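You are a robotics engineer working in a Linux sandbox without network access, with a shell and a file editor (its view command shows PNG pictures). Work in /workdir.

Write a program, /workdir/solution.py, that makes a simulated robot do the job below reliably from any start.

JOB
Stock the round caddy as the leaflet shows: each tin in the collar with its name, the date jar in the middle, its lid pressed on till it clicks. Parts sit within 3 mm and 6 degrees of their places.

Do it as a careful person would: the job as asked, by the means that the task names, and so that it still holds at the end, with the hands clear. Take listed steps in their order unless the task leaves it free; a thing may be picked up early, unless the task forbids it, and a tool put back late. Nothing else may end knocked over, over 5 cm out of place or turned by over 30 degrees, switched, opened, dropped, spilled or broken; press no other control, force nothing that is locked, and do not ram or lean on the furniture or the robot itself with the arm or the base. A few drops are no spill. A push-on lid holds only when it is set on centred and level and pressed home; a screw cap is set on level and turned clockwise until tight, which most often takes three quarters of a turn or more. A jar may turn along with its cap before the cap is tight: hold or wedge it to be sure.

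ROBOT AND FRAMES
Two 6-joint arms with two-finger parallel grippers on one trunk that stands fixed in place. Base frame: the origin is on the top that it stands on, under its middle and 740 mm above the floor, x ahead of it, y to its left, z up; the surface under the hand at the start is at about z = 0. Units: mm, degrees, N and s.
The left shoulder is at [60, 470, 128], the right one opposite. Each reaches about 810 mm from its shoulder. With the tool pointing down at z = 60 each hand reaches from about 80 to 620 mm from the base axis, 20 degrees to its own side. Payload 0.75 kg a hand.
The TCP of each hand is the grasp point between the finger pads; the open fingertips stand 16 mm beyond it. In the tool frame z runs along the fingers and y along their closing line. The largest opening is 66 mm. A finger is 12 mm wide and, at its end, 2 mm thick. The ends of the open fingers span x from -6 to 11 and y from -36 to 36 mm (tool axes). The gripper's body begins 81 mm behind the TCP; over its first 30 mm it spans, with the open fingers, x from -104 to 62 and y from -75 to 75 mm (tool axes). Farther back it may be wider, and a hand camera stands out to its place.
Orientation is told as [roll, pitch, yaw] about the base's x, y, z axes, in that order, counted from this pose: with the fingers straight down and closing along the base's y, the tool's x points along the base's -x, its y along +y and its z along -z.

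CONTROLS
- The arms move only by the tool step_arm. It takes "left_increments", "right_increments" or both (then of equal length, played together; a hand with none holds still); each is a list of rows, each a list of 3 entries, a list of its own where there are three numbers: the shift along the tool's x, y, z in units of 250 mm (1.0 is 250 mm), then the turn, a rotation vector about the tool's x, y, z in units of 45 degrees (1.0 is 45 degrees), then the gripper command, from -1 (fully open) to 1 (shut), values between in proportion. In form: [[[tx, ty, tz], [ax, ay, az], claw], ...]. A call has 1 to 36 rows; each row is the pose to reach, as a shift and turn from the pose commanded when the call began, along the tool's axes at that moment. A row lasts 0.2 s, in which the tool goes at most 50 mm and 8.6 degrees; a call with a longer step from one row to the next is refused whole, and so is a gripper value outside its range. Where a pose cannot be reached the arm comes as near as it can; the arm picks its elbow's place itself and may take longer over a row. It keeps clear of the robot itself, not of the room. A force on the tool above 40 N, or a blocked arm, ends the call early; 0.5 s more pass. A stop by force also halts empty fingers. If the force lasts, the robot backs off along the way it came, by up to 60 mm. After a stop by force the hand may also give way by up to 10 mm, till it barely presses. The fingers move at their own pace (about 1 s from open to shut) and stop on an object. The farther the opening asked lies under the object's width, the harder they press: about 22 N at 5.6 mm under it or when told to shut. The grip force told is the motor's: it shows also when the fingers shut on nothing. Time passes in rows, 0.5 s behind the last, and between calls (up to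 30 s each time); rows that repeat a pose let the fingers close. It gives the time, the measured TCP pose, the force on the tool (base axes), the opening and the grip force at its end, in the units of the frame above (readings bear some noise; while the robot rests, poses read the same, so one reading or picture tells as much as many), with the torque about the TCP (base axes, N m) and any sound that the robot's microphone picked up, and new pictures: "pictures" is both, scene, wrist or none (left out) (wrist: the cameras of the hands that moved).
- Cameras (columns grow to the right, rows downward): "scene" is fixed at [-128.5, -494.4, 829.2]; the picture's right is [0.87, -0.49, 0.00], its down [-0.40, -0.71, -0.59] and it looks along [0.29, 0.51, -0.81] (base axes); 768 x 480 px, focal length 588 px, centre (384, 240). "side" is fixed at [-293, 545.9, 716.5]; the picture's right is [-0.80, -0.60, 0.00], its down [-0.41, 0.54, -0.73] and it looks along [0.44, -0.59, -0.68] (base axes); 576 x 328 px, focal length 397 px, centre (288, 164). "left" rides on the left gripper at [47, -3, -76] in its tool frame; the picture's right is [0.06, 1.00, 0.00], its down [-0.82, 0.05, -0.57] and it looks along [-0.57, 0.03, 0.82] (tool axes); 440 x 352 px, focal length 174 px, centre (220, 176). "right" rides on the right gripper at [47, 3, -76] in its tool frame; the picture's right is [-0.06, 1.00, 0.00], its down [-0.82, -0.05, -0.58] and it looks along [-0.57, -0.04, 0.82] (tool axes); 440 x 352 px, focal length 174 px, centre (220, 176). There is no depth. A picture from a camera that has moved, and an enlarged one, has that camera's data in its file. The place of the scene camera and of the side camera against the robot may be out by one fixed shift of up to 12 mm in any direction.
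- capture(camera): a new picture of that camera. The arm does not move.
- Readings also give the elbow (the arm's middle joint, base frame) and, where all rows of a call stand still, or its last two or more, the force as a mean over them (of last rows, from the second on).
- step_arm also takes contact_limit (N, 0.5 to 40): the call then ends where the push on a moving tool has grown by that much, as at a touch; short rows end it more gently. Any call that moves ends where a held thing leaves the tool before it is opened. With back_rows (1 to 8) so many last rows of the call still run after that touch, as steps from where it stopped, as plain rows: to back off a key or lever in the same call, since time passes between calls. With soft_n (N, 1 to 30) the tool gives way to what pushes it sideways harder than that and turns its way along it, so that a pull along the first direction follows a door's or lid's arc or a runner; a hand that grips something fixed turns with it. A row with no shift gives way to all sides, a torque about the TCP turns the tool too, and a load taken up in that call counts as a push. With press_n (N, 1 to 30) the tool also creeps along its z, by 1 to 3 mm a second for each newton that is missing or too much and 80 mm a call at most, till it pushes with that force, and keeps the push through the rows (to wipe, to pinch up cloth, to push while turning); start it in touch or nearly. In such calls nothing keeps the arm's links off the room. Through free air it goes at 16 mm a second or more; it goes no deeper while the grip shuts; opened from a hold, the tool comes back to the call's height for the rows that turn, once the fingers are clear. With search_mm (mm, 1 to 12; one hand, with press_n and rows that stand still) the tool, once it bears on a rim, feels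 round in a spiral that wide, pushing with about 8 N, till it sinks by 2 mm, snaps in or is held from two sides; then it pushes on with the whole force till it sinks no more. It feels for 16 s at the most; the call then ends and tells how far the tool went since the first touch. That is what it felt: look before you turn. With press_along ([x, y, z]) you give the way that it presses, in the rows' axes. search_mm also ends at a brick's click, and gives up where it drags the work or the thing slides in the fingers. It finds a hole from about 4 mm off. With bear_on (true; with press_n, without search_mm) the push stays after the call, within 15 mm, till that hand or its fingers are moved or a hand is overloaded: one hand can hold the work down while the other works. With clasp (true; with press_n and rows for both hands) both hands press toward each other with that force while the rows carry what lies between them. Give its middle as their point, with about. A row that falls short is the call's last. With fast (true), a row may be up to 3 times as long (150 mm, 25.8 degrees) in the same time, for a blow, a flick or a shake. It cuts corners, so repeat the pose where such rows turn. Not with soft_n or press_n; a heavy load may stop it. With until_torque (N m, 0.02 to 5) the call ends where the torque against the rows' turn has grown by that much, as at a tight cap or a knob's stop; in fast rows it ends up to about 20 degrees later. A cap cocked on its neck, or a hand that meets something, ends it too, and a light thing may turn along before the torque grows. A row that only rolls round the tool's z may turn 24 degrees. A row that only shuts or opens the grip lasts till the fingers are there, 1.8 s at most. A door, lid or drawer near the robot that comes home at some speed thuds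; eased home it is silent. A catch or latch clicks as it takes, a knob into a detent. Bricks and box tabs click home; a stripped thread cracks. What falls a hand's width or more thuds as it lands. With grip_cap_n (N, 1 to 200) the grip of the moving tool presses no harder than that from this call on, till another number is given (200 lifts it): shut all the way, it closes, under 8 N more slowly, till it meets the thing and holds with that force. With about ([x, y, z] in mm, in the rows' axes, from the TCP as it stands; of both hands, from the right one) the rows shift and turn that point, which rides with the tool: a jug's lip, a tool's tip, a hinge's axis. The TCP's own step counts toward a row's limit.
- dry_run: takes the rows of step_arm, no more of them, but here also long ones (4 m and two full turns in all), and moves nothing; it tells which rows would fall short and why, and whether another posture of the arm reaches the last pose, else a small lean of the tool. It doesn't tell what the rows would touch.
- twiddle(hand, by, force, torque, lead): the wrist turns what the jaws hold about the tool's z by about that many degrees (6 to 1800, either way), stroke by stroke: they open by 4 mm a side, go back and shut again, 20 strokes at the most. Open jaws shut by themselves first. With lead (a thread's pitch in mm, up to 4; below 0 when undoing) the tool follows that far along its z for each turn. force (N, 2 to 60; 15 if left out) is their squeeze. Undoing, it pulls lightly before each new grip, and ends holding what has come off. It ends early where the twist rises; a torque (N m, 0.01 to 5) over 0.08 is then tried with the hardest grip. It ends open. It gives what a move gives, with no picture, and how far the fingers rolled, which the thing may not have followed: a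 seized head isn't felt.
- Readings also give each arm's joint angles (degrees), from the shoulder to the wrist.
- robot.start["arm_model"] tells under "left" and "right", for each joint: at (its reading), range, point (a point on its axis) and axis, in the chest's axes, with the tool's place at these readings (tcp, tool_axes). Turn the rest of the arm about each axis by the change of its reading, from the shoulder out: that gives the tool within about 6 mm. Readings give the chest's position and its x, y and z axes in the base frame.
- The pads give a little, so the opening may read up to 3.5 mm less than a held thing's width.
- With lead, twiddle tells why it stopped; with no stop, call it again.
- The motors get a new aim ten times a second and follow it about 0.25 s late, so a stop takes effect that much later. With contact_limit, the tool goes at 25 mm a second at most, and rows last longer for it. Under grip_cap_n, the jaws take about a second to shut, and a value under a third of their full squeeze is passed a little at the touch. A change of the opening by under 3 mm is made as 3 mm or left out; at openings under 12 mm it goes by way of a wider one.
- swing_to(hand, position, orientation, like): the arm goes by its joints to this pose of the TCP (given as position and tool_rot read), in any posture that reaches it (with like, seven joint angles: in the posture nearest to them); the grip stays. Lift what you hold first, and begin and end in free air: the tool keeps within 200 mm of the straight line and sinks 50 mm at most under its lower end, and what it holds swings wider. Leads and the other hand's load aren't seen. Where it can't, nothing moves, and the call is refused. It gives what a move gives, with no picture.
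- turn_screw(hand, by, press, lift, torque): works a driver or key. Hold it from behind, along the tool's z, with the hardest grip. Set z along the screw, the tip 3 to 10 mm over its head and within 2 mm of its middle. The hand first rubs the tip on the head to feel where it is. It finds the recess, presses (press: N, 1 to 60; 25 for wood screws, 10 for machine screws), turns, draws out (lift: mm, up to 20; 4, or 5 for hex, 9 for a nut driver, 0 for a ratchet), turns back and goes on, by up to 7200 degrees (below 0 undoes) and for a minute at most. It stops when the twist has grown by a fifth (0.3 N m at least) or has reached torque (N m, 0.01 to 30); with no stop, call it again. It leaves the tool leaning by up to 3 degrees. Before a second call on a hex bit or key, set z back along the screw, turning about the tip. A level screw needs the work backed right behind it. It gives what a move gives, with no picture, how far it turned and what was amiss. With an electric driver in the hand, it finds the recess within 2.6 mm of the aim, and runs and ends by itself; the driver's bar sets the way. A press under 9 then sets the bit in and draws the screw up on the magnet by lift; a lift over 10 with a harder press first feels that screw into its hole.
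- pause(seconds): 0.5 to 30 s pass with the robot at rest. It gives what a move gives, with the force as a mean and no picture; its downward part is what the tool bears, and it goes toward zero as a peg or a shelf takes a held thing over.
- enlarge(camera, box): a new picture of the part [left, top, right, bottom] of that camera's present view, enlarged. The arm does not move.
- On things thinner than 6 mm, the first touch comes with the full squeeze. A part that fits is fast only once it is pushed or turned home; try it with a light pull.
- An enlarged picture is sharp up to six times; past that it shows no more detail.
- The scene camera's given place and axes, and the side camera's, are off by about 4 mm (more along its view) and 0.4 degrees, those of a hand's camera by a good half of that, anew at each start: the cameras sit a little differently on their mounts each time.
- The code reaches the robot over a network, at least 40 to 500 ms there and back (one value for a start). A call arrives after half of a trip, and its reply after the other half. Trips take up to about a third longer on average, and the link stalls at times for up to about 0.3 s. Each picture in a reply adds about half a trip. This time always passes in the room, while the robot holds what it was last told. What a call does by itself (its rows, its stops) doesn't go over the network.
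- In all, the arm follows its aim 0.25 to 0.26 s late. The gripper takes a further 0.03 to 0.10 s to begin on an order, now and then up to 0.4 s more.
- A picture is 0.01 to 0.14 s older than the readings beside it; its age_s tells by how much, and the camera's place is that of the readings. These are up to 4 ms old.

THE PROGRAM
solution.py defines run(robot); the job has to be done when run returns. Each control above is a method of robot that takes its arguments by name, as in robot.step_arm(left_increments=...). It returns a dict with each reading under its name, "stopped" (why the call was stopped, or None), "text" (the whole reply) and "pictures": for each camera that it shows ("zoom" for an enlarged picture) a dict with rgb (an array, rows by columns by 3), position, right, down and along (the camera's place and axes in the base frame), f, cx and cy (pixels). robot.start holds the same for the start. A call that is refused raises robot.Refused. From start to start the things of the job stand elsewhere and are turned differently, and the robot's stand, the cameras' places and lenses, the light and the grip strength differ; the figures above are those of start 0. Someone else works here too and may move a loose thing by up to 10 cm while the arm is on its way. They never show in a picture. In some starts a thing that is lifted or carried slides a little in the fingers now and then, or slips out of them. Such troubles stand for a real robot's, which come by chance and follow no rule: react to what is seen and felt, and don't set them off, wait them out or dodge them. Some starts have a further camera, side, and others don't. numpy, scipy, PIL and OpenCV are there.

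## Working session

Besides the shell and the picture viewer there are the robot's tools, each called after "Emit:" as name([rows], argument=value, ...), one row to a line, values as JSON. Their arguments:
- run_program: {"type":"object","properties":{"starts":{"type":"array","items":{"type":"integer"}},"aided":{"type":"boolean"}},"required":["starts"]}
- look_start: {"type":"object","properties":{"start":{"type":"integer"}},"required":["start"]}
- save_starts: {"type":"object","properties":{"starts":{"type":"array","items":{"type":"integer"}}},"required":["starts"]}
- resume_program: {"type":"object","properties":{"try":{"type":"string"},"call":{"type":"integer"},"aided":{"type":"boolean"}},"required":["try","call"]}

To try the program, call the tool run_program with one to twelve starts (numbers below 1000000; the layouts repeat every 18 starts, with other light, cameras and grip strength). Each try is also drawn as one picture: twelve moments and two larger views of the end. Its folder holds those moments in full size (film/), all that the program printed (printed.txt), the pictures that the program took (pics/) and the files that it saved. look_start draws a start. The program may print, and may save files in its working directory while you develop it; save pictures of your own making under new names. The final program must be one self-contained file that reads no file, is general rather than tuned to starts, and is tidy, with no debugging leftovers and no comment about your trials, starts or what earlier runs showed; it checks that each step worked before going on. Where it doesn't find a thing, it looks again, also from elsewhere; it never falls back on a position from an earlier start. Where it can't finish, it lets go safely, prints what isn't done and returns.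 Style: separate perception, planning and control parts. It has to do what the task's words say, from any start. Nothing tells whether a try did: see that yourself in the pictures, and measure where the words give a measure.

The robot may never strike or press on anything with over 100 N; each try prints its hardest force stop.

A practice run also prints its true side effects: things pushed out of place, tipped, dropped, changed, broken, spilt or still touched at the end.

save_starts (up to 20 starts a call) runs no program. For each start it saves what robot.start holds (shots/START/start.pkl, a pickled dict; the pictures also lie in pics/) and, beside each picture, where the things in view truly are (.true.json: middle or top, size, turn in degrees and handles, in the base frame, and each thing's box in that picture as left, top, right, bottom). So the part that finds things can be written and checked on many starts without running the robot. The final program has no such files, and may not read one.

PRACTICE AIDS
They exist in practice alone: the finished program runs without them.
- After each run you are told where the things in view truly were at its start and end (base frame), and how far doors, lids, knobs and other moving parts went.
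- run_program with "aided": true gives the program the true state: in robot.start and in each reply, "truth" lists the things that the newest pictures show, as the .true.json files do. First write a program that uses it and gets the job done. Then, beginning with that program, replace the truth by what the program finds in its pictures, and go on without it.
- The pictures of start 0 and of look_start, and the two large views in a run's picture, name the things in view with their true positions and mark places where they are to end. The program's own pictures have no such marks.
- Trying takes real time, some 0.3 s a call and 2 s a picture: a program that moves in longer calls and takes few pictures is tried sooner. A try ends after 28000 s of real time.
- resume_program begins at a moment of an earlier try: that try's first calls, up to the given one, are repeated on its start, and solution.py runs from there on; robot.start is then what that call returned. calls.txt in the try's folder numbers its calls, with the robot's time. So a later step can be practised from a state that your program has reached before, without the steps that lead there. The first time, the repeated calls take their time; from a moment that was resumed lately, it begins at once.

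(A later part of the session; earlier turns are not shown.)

```bash
cd /workdir; cat > story.sh <<'E'
# story.sh RUN [name]: what happened after each drop
awk -v only="$2" '/^== call/&&!/recover|searched/{cur=$0;sub(/^== call [0-9]+ /,"",cur);on=0} /DROPPED|Looking again/{on=(only==""||index(cur,only))} on' runs/$1/log.txt | grep -E "DROPPED|Looking again|SEARCHED|  plan|GAVE|STUCK|confirmed|lowered|SEAT|MOVED" | sed 's/Looking again:/!!/; s/  */ /g; s/ did not finish its move//' | cut -c1-${3:-130} | uniq -c | sed 's/^ *1 //'
E
for s in 18 19 21; do echo "#### $s"; bash story.sh 027_start$s | grep -v "confirmed\|MOVED"| head -60; done
```

```text
#### 18
DROPPED pumpkin seed tilt [340.9 -91.2 109.6]
!! dev drop.
 SEAT pumpkin seed False None
SEARCHED pumpkin seed shot 59 true [ 332.5 -154.5 25. ] 90 found (array([-0.9, -1.7, 0.7]), 88)
 plan pumpkin seed right 28.3 tilt 90 (array([ 63., -110., 25.]), array([-1., 0., 0.])) from [ 309.4 -150.2 24.9] 88
 lowered [-0. 1.5 1. ]
 plan pumpkin seed right 21.0 tilt -40 (array([ 340., -130., 0.]), array([0., 0., 1.])) from [ 63. -110. 25.] 90
      6 !! the right arm (out of reach).
GAVE UP pumpkin seed trying again does not help
      3 !! the right arm (out of reach).
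      5 !! the right arm (refused: it found no way there; nothing moved).
STUCK trying again does not help
      8 !! the right arm (refused: it found no way there; nothing moved).
#### 19
DROPPED pumpkin seed tilt [ 269.2 -123. 91.2]
!! dev drop.
      2  SEAT pumpkin seed False None
SEARCHED pumpkin seed shot 81 true [ 39.9 158. 25. ] 90 found (array([-1.6, -0.4, -1.3]), 89)
 plan pumpkin seed left 23.3 tilt 90 (array([ 68.5, 179.9, 25. ]), array([ 0.5, -0.9, 0. ])) from [ 56.8 171.4 23.1] 89
 lowered [-0.2 -0.6 -0.3]
 plan pumpkin seed left 16.5 tilt -40 (array([150., 160., 0.]), array([0., 0., 1.])) from [ 68.5 179.9 25. ] 90
 lowered [-0. 1.2 -0.6]
 plan pumpkin seed left 0.2 tilt 0 final from [150. 160. 0.] 0
 lowered [ 0.3 -0.3 0.2]
 SEAT pumpkin seed True ('0.72 1.1 0.9', array([-0.3, 0.4, -0.9]))
DROPPED ghee tilt [373. 308.5 94.2]
!! dev drop.
 SEAT ghee False None
SEARCHED ghee shot 101 true [409. 309.3 33. ] 0 found (array([ 1. , -1.4, -0.4]), 0)
 plan ghee left 1.5 tilt 10 final from [410. 307.9 9.6] 0
 lowered [-0.2 -0.8 0.1]
 SEAT ghee True ('0.68 1.1 0.5', array([-0.3, -0.4, 0.2]))
DROPPED coconut tilt late [156.4 138.5 96.8]
!! dev drop.
 SEAT coconut False None
SEARCHED coconut shot 122 true [186.9 129.5 25. ] 90 found (array([-0.2, -0.4, 1.6]), 92)
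 plan coconut left 19.7 tilt 50 (array([130., -70., 0.]), array([0., 0., 1.])) from [171. 112.3 27.5] 92
 plan coconut left 17.5 tilt -40 (array([120., 70., 0.]), array([0., 0., 1.])) from [205. 147.8 26. ] 89
!! the coconut is not where it was.
 SEAT coconut False None
SEARCHED coconut shot 129 true [186.9 129.5 25. ] 90 found (array([-0.9, -1.4, 0. ]), 95)
 plan coconut left 21.5 tilt 50 (array([130., -70., 0.]), array([0., 0., 1.])) from [170.1 111.6 27.2] 95
 plan coconut left 18.1 tilt -40 (array([120., 70., 0.]), array([0., 0., 1.])) from [204.6 145.9 23.4] 87
!! the coconut is not where it was.
 SEAT coconut False None
SEARCHED coconut shot 150 true [186.9 129.5 25. ] 90 found (array([ 1.4, 1.3, -0.2]), 84)
 plan coconut left 16.0 tilt 40 (array([130., -70., 0.]), array([0., 0., 1.])) from [173.2 113.7 22.6] 84
 lowered [ 0.7 -0.3 -1.9]
 plan coconut right 0.1 tilt 0 final from [130. -70. 0.] 0
 lowered [1. 0.1 0.6]
 SEAT coconut True ('0.69 1.1 0.3', array([ 0.4, -0.6, 2.2]))
!! the left arm (stopped in row 8 (left hand): the held thing left the tool; the commanded pose is now the measured one).
 SEAT sesame False None
SEARCHED sesame shot 167 true [306.9 207.6 32. ] 30 found (array([ 0.3, -1.2, -1.1]), 26)
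 plan sesame left 0.5 tilt 0 final from [307. 216.5 10.2] 26
 lowered [-1.6 0.8 3.7]
 SEAT sesame True ('0.74 1.0 0.5', array([-0.6, -0.2, 0.8]))
#### 21
DROPPED pistachio tilt [411.9 183.4 109.1]
!! dev drop.
 SEAT pistachio False None
SEARCHED pistachio shot 49 true [449. 123.8 25. ] 90 found (array([0.6, 2. , 1.7]), 88)
 plan pistachio left 26.1 tilt 100 (array([ 98.5, 109.9, 25. ]), array([ 0.5, -0.9, 0. ])) from [440.2 146.8 25.7] 88
 lowered [ 0.7 -0. 0.5]
 plan pistachio left 17.4 tilt -40 (array([120., 100., 0.]), array([0., 0., 1.])) from [ 98.5 109.9 25. ] 90
 lowered [ 0.1 -0.2 0.3]
 plan pistachio left 1.0 tilt 10 final from [120. 100. 0.] 0
 lowered [-0.3 -0.2 0. ]
 SEAT pistachio True ('0.72 1.1 0.3', array([-0.6, 0.3, 0.4]))
!! the cashew is not where it was.
 SEAT cashew False None
SEARCHED cashew shot 67 true [312.4 234.9 33. ] 0 found (array([ 1.4, 0. , -0.3]), 0)
 plan cashew left 6.1 tilt 0 (array([120., -60., 0.]), array([0., 0., 1.])) from [313.7 234.9 9.7] 0
 lowered [ 0.9 -0.7 -0.4]
 plan cashew right 1.1 tilt 10 final from [120. -60. 0.] 0
 lowered [0.9 1. 0.4]
 SEAT cashew True ('0.73 1.0 0.5', array([-0.1, 0. , 0.4]))
DROPPED coconut tilt [165.8 306.1 207.5]
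!! dev drop.
 SEAT coconut False None
SEARCHED coconut shot 107 true [139.9 327.4 25. ] 90 found (array([ 1. , -1.2, 1.2]), 91)
 plan coconut left 24.5 tilt -100 (array([173., 170., 25.]), array([-1., 0., 0.])) from [162.7 318.6 26.5] 91
!! the coconut is not where it was.
 SEAT coconut False None
SEARCHED coconut shot 113 true [139.9 327.4 25. ] 90 found (array([ 66.1, -188.8, 2.8]), 57)
 plan coconut left 9.4 tilt 20 (array([110., 90., 0.]), array([0., 0., 1.])) from [188.9 147.6 15.4] 57
!! the coconut is not where it was.
 SEAT coconut False None
SEARCHED coconut shot 133 true [139.9 327.4 25. ] 90 found None
!! the coconut is nowhere to be seen.
 SEAT coconut False None
SEARCHED coconut shot 152 true [139.9 327.4 25. ] 90 found (array([ 0.7, -0.2, -3.5]), 170)
 plan coconut left 29.8 tilt -120 (array([173., 170., 25.]), array([-1., 0., 0.])) from [137.8 324.4 44.2] 170
!! the coconut is not where it was.
 SEAT coconut False None
SEARCHED coconut shot 158 true [139.9 327.4 25. ] 90 found (array([207.5, 45. , 7.3]), 92)
 plan coconut left 16.3 tilt -40 (array([120., 100., 0.]), array([0., 0., 1.])) from [347.6 395.5 32.9] 92
!! the coconut is not where it was.
 SEAT coconut False None
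SEARCHED coconut shot 178 true [139.9 327.4 25. ] 90 found None
!! the coconut is nowhere to be seen.
 SEAT coconut False None
SEARCHED coconut shot 197 true [139.9 327.4 25. ] 90 found (array([ 0.7, -0.8, 3. ]), 89)
 plan coconut left 24.4 tilt -100 (array([173., 170., 25.]), array([-1., 0., 0.])) from [162.4 319.1 27.8] 89
 plan coconut left 16.4 tilt -40 (array([140., 270., 0.]), array([0., 0., 1.])) from [118.4 334.8 27.2] 90
!! the coconut is not where it was.
GAVE UP coconut trying again does not help
DROPPED walnut tilt late [122.9 -63.8 83.4]
!! dev drop.
 SEAT walnut False None
SEARCHED walnut shot 214 true [125.5 -33.3 23. ] 0 found (array([-0.2, 0.9, -2.8]), 0)
 plan walnut left 1.6 tilt 0 final from [125.3 -32.4 -2.8] 0
 lowered [ 0.2 -0.6 0.4]
 SEAT walnut True ('0.67 1.0 1.5', array([-0.2, 0.2, 0.5]))
```

```bash
cd /workdir; for s in 24 26 29; do echo "#### $s"; bash story.sh 027_start$s | grep -v "confirmed\|MOVED\|SEAT.*False\|lowered"| sed 's/array(//g' | head -48; done; grep -n -m1 -B12 -A14 "out of reach" runs/027_start18/log.txt | cut -c1-330
```

```text
#### 24
!! the right arm (stopped in row 6 (right hand): the held thing left the tool; the commanded pose is now the measured one).
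SEARCHED date jar shot 35 true [ 453. -284.6 39. ] 14 found ([-0.7, -0.6, 0.9]), 14)
 plan date jar right 0.1 tilt 0 final from [ 444.2 -285.2 7.9] 14
 SEAT date jar True ('0.65 1.7 1.0', [-0.1, 0.3, 2. ]))
DROPPED pistachio tilt [301. 163.7 126.1]
!! dev drop.
SEARCHED pistachio shot 55 true [315.5 168.6 31. ] 70 found ([-2.3, -0.3, -0.1]), 70)
 plan pistachio left 14.7 tilt -40 ([110., 220., 0.]), [0., 0., 1.])) from [326.6 151.3 23.1] 70
 plan pistachio left 0.1 tilt 0 final from [110. 220. 0.] 0
!! the left arm (stopped in row 6 (left hand): the held thing left the tool; the commanded pose is now the measured one).
SEARCHED pistachio shot 66 true [141.5 189.6 23. ] 0 found ([-2.4, -1.4, -0.9]), 0)
 plan pistachio left 0.1 tilt 0 final from [139.1 188.2 -0.9] 0
 SEAT pistachio True ('0.74 0.9 0.5', [0.2, 0.3, 0.6]))
DROPPED sesame tilt [223.8 167.1 132.3]
!! dev drop.
SEARCHED sesame shot 115 true [315.6 162.8 30. ] 74 found ([-1.4, -1. , -0.1]), 76)
 plan sesame left 11.9 tilt 30 ([100., 80., 0.]), [0., 0., 1.])) from [305.8 141.1 24.3] 76
 plan sesame left 0.4 tilt 0 final from [100. 80. 0.] 0
 SEAT sesame True ('0.75 1.0 0.6', [-0.8, 0.7, 0.5]))
DROPPED walnut tilt [204.8 -53.7 167.4]
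!! dev drop.
SEARCHED walnut shot 133 true [ 83.5 -81.9 23. ] 180 found ([-0.6, -0.7, -1.7]), 179)
 plan walnut right 36.3 tilt 130 ([111.5, 60.1, 25. ]), [-0.5, 0.9, -0. ])) from [ 82.4 -82.7 44.3] 179
!! the walnut is not where it was.
SEARCHED walnut shot 140 true [ 83.5 -81.9 23. ] 180 found ([ 0.3, -1.2, 5.9]), 0)
 plan walnut right 1.4 tilt 0 final from [ 83.8 -83.1 5.9] 0
!! the walnut is not where it was.
SEARCHED walnut shot 161 true [ 83.5 -81.9 23. ] 180 found ([-0.3, -5.7, -3.3]), 0)
 plan walnut right 1.4 tilt 0 final from [ 83.2 -87.6 -3.3] 0
!! the walnut is not where it was.
SEARCHED walnut shot 168 true [ 83.5 -81.9 23. ] 180 found ([142.7, -18. , 17.1]), 115)
 plan walnut right 27.8 tilt -90 ([ 88.5, -60.1, 25. ]), [ 0.5, -0.9, 0. ])) from [236.2 -81.6 49.7] 115
!! the walnut is not where it was.
SEARCHED walnut shot 174 true [ 83.5 -81.9 23. ] 180 found ([-1. , -1.3, -2.1]), 179)
 plan walnut right 36.5 tilt 130 ([111.5, 60.1, 25. ]), [-0.5, 0.9, -0. ])) from [ 82.8 -83.1 43.9] 179
!! the walnut is not where it was.
SEARCHED walnut shot 195 true [ 83.5 -81.9 23. ] 180 found ([-0.1, -3.4, -1.5]), 0)
 plan walnut right 1.4 tilt 0 final from [ 83.4 -85.4 -1.5] 0
!! the walnut is not where it was.
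SEARCHED walnut shot 202 true [ 83.5 -81.9 23. ] 180 found ([-0.3, 0.3, -1.9]), 0)
 plan walnut right 1.4 tilt 0 final from [ 83.2 -81.6 -1.9] 0
!! the walnut is not where it was.
GAVE UP walnut trying again does not help
#### 26
DROPPED pistachio tilt [269.9 165.4 117.1]
!! dev drop.
SEARCHED pistachio shot 48 true [350.7 235. 35. ] 90 found ([ 1.8, 0.8, -0.6]), 92)
 plan pistachio left 29.7 tilt -110 ([153., 140., 25.]), [-1., 0., 0.])) from [363.2 215.4 35. ] 92
 plan pistachio left 16.1 tilt -40 ([100., 210., 0.]), [0., 0., 1.])) from [153. 140. 25.] 90
!! the pistachio is not where it was.
SEARCHED pistachio shot 57 true [131.7 142. 25. ] 90 found ([-0.5, 1.1, -0.6]), 90)
 plan pistachio left 16.2 tilt -40 ([100., 210., 0.]), [0., 0., 1.])) from [154.1 143.4 24.4] 90
 plan pistachio left 0.1 tilt 0 final from [100. 210. 0.] 0
 SEAT pistachio True ('0.72 0.7 1.2', [ 0.5, -0.3, 0.7]))
DROPPED ghee tilt [392.4 177.1 112.4]
!! dev drop.
SEARCHED ghee shot 89 true [461.1 173.6 25. ] 90 found ([-0.1, -0.5, 0.1]), 88)
 plan ghee left 26.7 tilt 100 ([88.5, 99.9, 25. ]), [ 0.5, -0.9, 0. ])) from [438.9 179.3 24.3] 88
 plan ghee right 19.5 tilt -40 ([110., -70., 0.]), [0., 0., 1.])) from [88.5 99.9 25. ] 90
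!! the ghee is not where it was.
SEARCHED ghee shot 117 true [103.1 78.6 25. ] 90 found ([-0.6, -0.5, 0.4]), 90)
 plan ghee right 20.6 tilt -50 ([110., -70., 0.]), [0., 0., 1.])) from [90.5 97.7 25.6] 90
!! the ghee is not where it was.
SEARCHED ghee shot 138 true [103.1 78.6 25. ] 90 found ([-0.3, -1.2, 2.8]), 87)
 plan ghee left 20.4 tilt 50 ([110., -70., 0.]), [0., 0., 1.])) from [114.7 57.7 26.5] 87
 plan ghee right 20.6 tilt -50 ([110., -70., 0.]), [0., 0., 1.])) from [90.2 97.3 26. ] 91
!! the ghee is not where it was.
SEARCHED ghee shot 146 true [103.1 78.6 25. ] 90 found ([ 0.4, -0.8, -0.6]), 88)
 plan ghee right 19.1 tilt -40 ([110., -70., 0.]), [0., 0., 1.])) from [92.3 97.9 23.5] 88
 plan ghee right 1.1 tilt 10 final from [110. -70. 0.] 0
!! the right arm (stopped in row 7 (right hand): the held thing left the tool; the commanded pose is now the measured one).
SEARCHED ghee shot 157 true [148.1 -91.4 23. ] 0 found ([-0.1, -0.1, 2.1]), 0)
 plan ghee right 1.1 tilt 10 final from [148. -91.5 2.1] 0
 SEAT ghee True ('0.70 1.2 0.5', [0. , 0.6, 0.8]))
DROPPED cardamom tilt [ 325. -133.8 120.3]
!! dev drop.
SEARCHED cardamom shot 171 true [ 296.8 -171.8 30. ] 160 found ([-0.4, 0.4, -2.3]), 17)
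 plan cardamom right 0.2 tilt 0 final from [ 296.3 -178. 5.7] 17
!! the cardamom is not where it was.
SEARCHED cardamom shot 177 true [ 296.8 -171.8 30. ] 160 found ([-0.2, -0.1, -3. ]), 20)
 plan cardamom right 0.2 tilt 0 final from [ 297.1 -179.7 5.4] 20
!! the cardamom is not where it was.
SEARCHED cardamom shot 197 true [ 296.8 -171.8 30. ] 160 found ([-0.9, -0.2, -0.8]), 160)
 plan cardamom right 27.1 tilt 110 ([ 458.5, -310.1, 25. ]), [ 0.5, -0.9, 0. ])) from [ 296.2 -164.3 50.9] 160
!! the cardamom is not where it was.
SEARCHED cardamom shot 204 true [ 296.8 -171.8 30. ] 160 found ([-0.5, 1.1, 0.2]), 23)
 plan cardamom right 0.2 tilt 0 final from [ 296.6 -179.6 9. ] 23
!! the cardamom is not where it was.
SEARCHED cardamom shot 211 true [ 296.8 -171.8 30. ] 160 found ([-0.2, -0.3, -3.7]), 21)
 plan cardamom right 0.2 tilt 0 final from [ 297.1 -180.3 4.8] 21
!! the cardamom is not where it was.
SEARCHED cardamom shot 232 true [ 296.8 -171.8 30. ] 160 found ([ 1.8, 0.2, -1.2]), 20)
#### 29
DROPPED pistachio tilt late [279.5 118.3 123.2]
!! dev drop.
SEARCHED pistachio shot 52 true [375.6 153.8 30. ] 159 found ([0.4, 0.5, 0.6]), 159)
 plan pistachio left 28.5 tilt 120 ([488.5, 260.1, 25. ]), [0.5, 0.9, 0. ])) from [375.1 146.3 52.1] 159
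 plan pistachio left 15.7 tilt -40 ([440., 400., 0.]), [0., 0., 1.])) from [488.5 260.1 25. ] 90
 plan pistachio left 0.1 tilt 0 final from [440. 400. 0.] 0
 SEAT pistachio True ('0.73 1.0 1.3', [ 0.1, -0.6, 0.6]))
DROPPED cashew tilt late [343.7 73.6 145.3]
!! dev drop.
SEARCHED cashew shot 72 true [340.2 80.9 51. ] 69 found ([ 0.2, -0.1, -0.3]), 69)
 plan cashew left 20.1 tilt -40 ([140., 150., 0.]), [0., 0., 1.])) from [352.4 63.1 42.2] 69
 plan cashew left 0.7 tilt 0 final from [140. 150. 0.] 0
 SEAT cashew True ('0.74 1.3 0.3', [-0.4, -0.2, 0.2]))
DROPPED pumpkin seed tilt [ 392. -180.6 108.9]
!! dev drop.
SEARCHED pumpkin seed shot 90 true [ 395.3 -156.1 23. ] 0 found ([-0.2, -0.2, -2.6]), 0)
 plan pumpkin seed right 4.6 tilt 20 final from [ 395.2 -156.3 -2.6] 0
 SEAT pumpkin seed True ('0.70 1.2 1.6', [-0.9, 0.5, -1.4]))
192-        in hand 0.55 [21.8 -0.3  8.2] [-88.6  -0.2]
193-      route 33 328,-156,61 298,-169,61 269,-182,61 238,-191,67 206,-189,67 174,-181,67 143,-171,67 116,-153,67 90,-135,61 61,-121,61 41,-112,54
194-          straight [  41.4 -112.6   41.3] err [0.9 0.5 0.3] [ 0.  -0.1  0.2] F [1.9, -1.4, -1.8]
195-          straight [  41.4 -112.6   31.3] err [-0.   1.5  3. ] [ 0.5  0.1 -0. ] F [-0.1, -3.6, -1.6]
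196-   lowered [-0.   1.5  1. ]
197-          straight [  41.8 -110.8   76.7] err [ 0.6 -0.5  0. ] [ 0.1 -0.   0.1] F [-0.4, -4.4, -2.4]
198-  plan pumpkin seed right 21.0 tilt -40 (array([ 340., -130.,    0.]), array([0., 0., 1.])) from [  63. -110.   25.] 90
199-      shot 63 right t=548 [ -39.9 -124.    78.3] open 65.8 true ([42.0, -105.0, 25.0], -91.0, 90)
200-        confirmed pumpkin seed [ 65.9 -99.7  25.7] 90 0.70 2.0
201-          straight [  -5.6 -105.7   53.9] err [-1.2 -0.6 -0.1] [-0.  -0.1  0.1] F [3.6, -3.8, -1.1]
202-      shot 64 right t=552 [  -6.9 -106.3   53.9] open 65.8 true ([42.0, -105.0, 25.0], -91.0, 90)
203-        confirmed pumpkin seed [ 65.6 -99.4  25.3] 89 0.72 2.1
204:      TEXT 204 ["right hand out of reach, approached as far as the arm can: row 5 (row 5: the arm would meet the robot's body; short by 6.0 mm and 0.0 degrees)"]
205-Looking again: the right arm did not finish its move (out of reach).
206-== call 204 recover
207-          straight [ -28.  -110.    70.6] err [ 2.4  0.1 -0.7] [ 0.2  0.1 -0.1] F [0.1, -0.6, -2.3]
208-      TEXT 207 ["right hand out of reach, approached as far as the arm can: row 11 (row 11: the arm would meet the robot's body; short by 10.0 mm and 5.0 degrees)"]
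209-      MISS [169.1  25.3  88.5]
210-Looking again: the right arm did not finish its move (out of reach).
211-== call 207 recover
212-      TEXT 208 ["right hand out of reach, approached as far as the arm can: row 1 (row 1: the arm would meet the robot's body; short by 15.0 mm and 2.0 degrees)"]
213-      TEXT 210 ["right hand out of reach, approached as far as the arm can: row 2 (row 2: the arm would meet the robot's body; short by 9.0 mm and 0.0 degrees)"]
214-      MISS [169.2  26.4  83.4]
215-Looking again: the right arm did not finish its move (out of reach).
216-== call 210 recover
217-      TEXT 211 ["right hand out of reach, approached as far as the arm can: row 1 (row 1: the arm would meet the robot's body; short by 16.0 mm and 3.0 degrees)"]
218-      TEXT 213 ["right hand out of reach, approached as far as the arm can: row 2 (row 2: the arm would meet the robot's body; short by 15.0 mm and 0.0 degrees)"]
```

```bash
cd /workdir; ls; wc -l src/*; cat build.sh
```

```text
__pycache__
an1.py
an2.py
ba.pkl
ba.py
build.sh
cal.py
cols.pkl
cols3.pkl
cols5.pkl
core.py
crop.py
dev_a.py
dev_b.py
dev_c.py
dev_drop.py
dev_e.py
dev_log.py
dev_log_v1.py
dev_step.py
dev_survey.py
e1.py
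e2.py
e3.py
e4.py
e5.py
e6.py
ed.py
kin0.py
lib0.py
mkset.py
mont.py
offl.py
par.sh
parts.pkl
pics
runs
set.pkl
shots
show.py
solution.py
src
src_v1
src_v2
src_v3
start0
story.sh
summ.sh
sv.py
t_bias.py
t_caddy.py
t_col.py
t_col2.py
t_col3.py
t_col4.py
t_col5.py
t_col6.py
t_drop.py
t_drop2.py
t_drop3.py
t_drop4.py
t_fall.py
t_false.py
t_find.py
t_fit.py
t_fit2.py
t_guard.py
t_guard2.py
t_hand.py
t_hand2.py
t_hand3.py
t_hand4.py
t_hand5.py
t_hand6.py
t_insp.py
t_leaf.py
t_lid.py
t_lid2.py
t_plan.py
t_right.py
t_rings.py
t_route.py
t_seat.py
t_seat2.py
t_seed.py
t_seed2.py
t_seed3.py
t_slide.py
t_stiff.py
t_survey.py
t_v.py
t_x.py
t_zoom.py
t_zoom2.py
td.sh
util.py
v
   176 src/00_head.py
   195 src/10_things.py
   195 src/20_view.py
    61 src/22_caddy.py
   326 src/24_parts.py
   158 src/30_kin.py
   287 src/34_plan.py
   163 src/40_arm.py
    90 src/50_rig.py
   209 src/52_scout.py
   214 src/54_job.py
  2074 total
#!/bin/bash
# usage: build.sh [extra dev file]
cd /workdir; cat src/[0-9]*.py > core.py; cat core.py $@ > solution.py; python3 -c "import ast;ast.parse(open('solution.py').read())"
```

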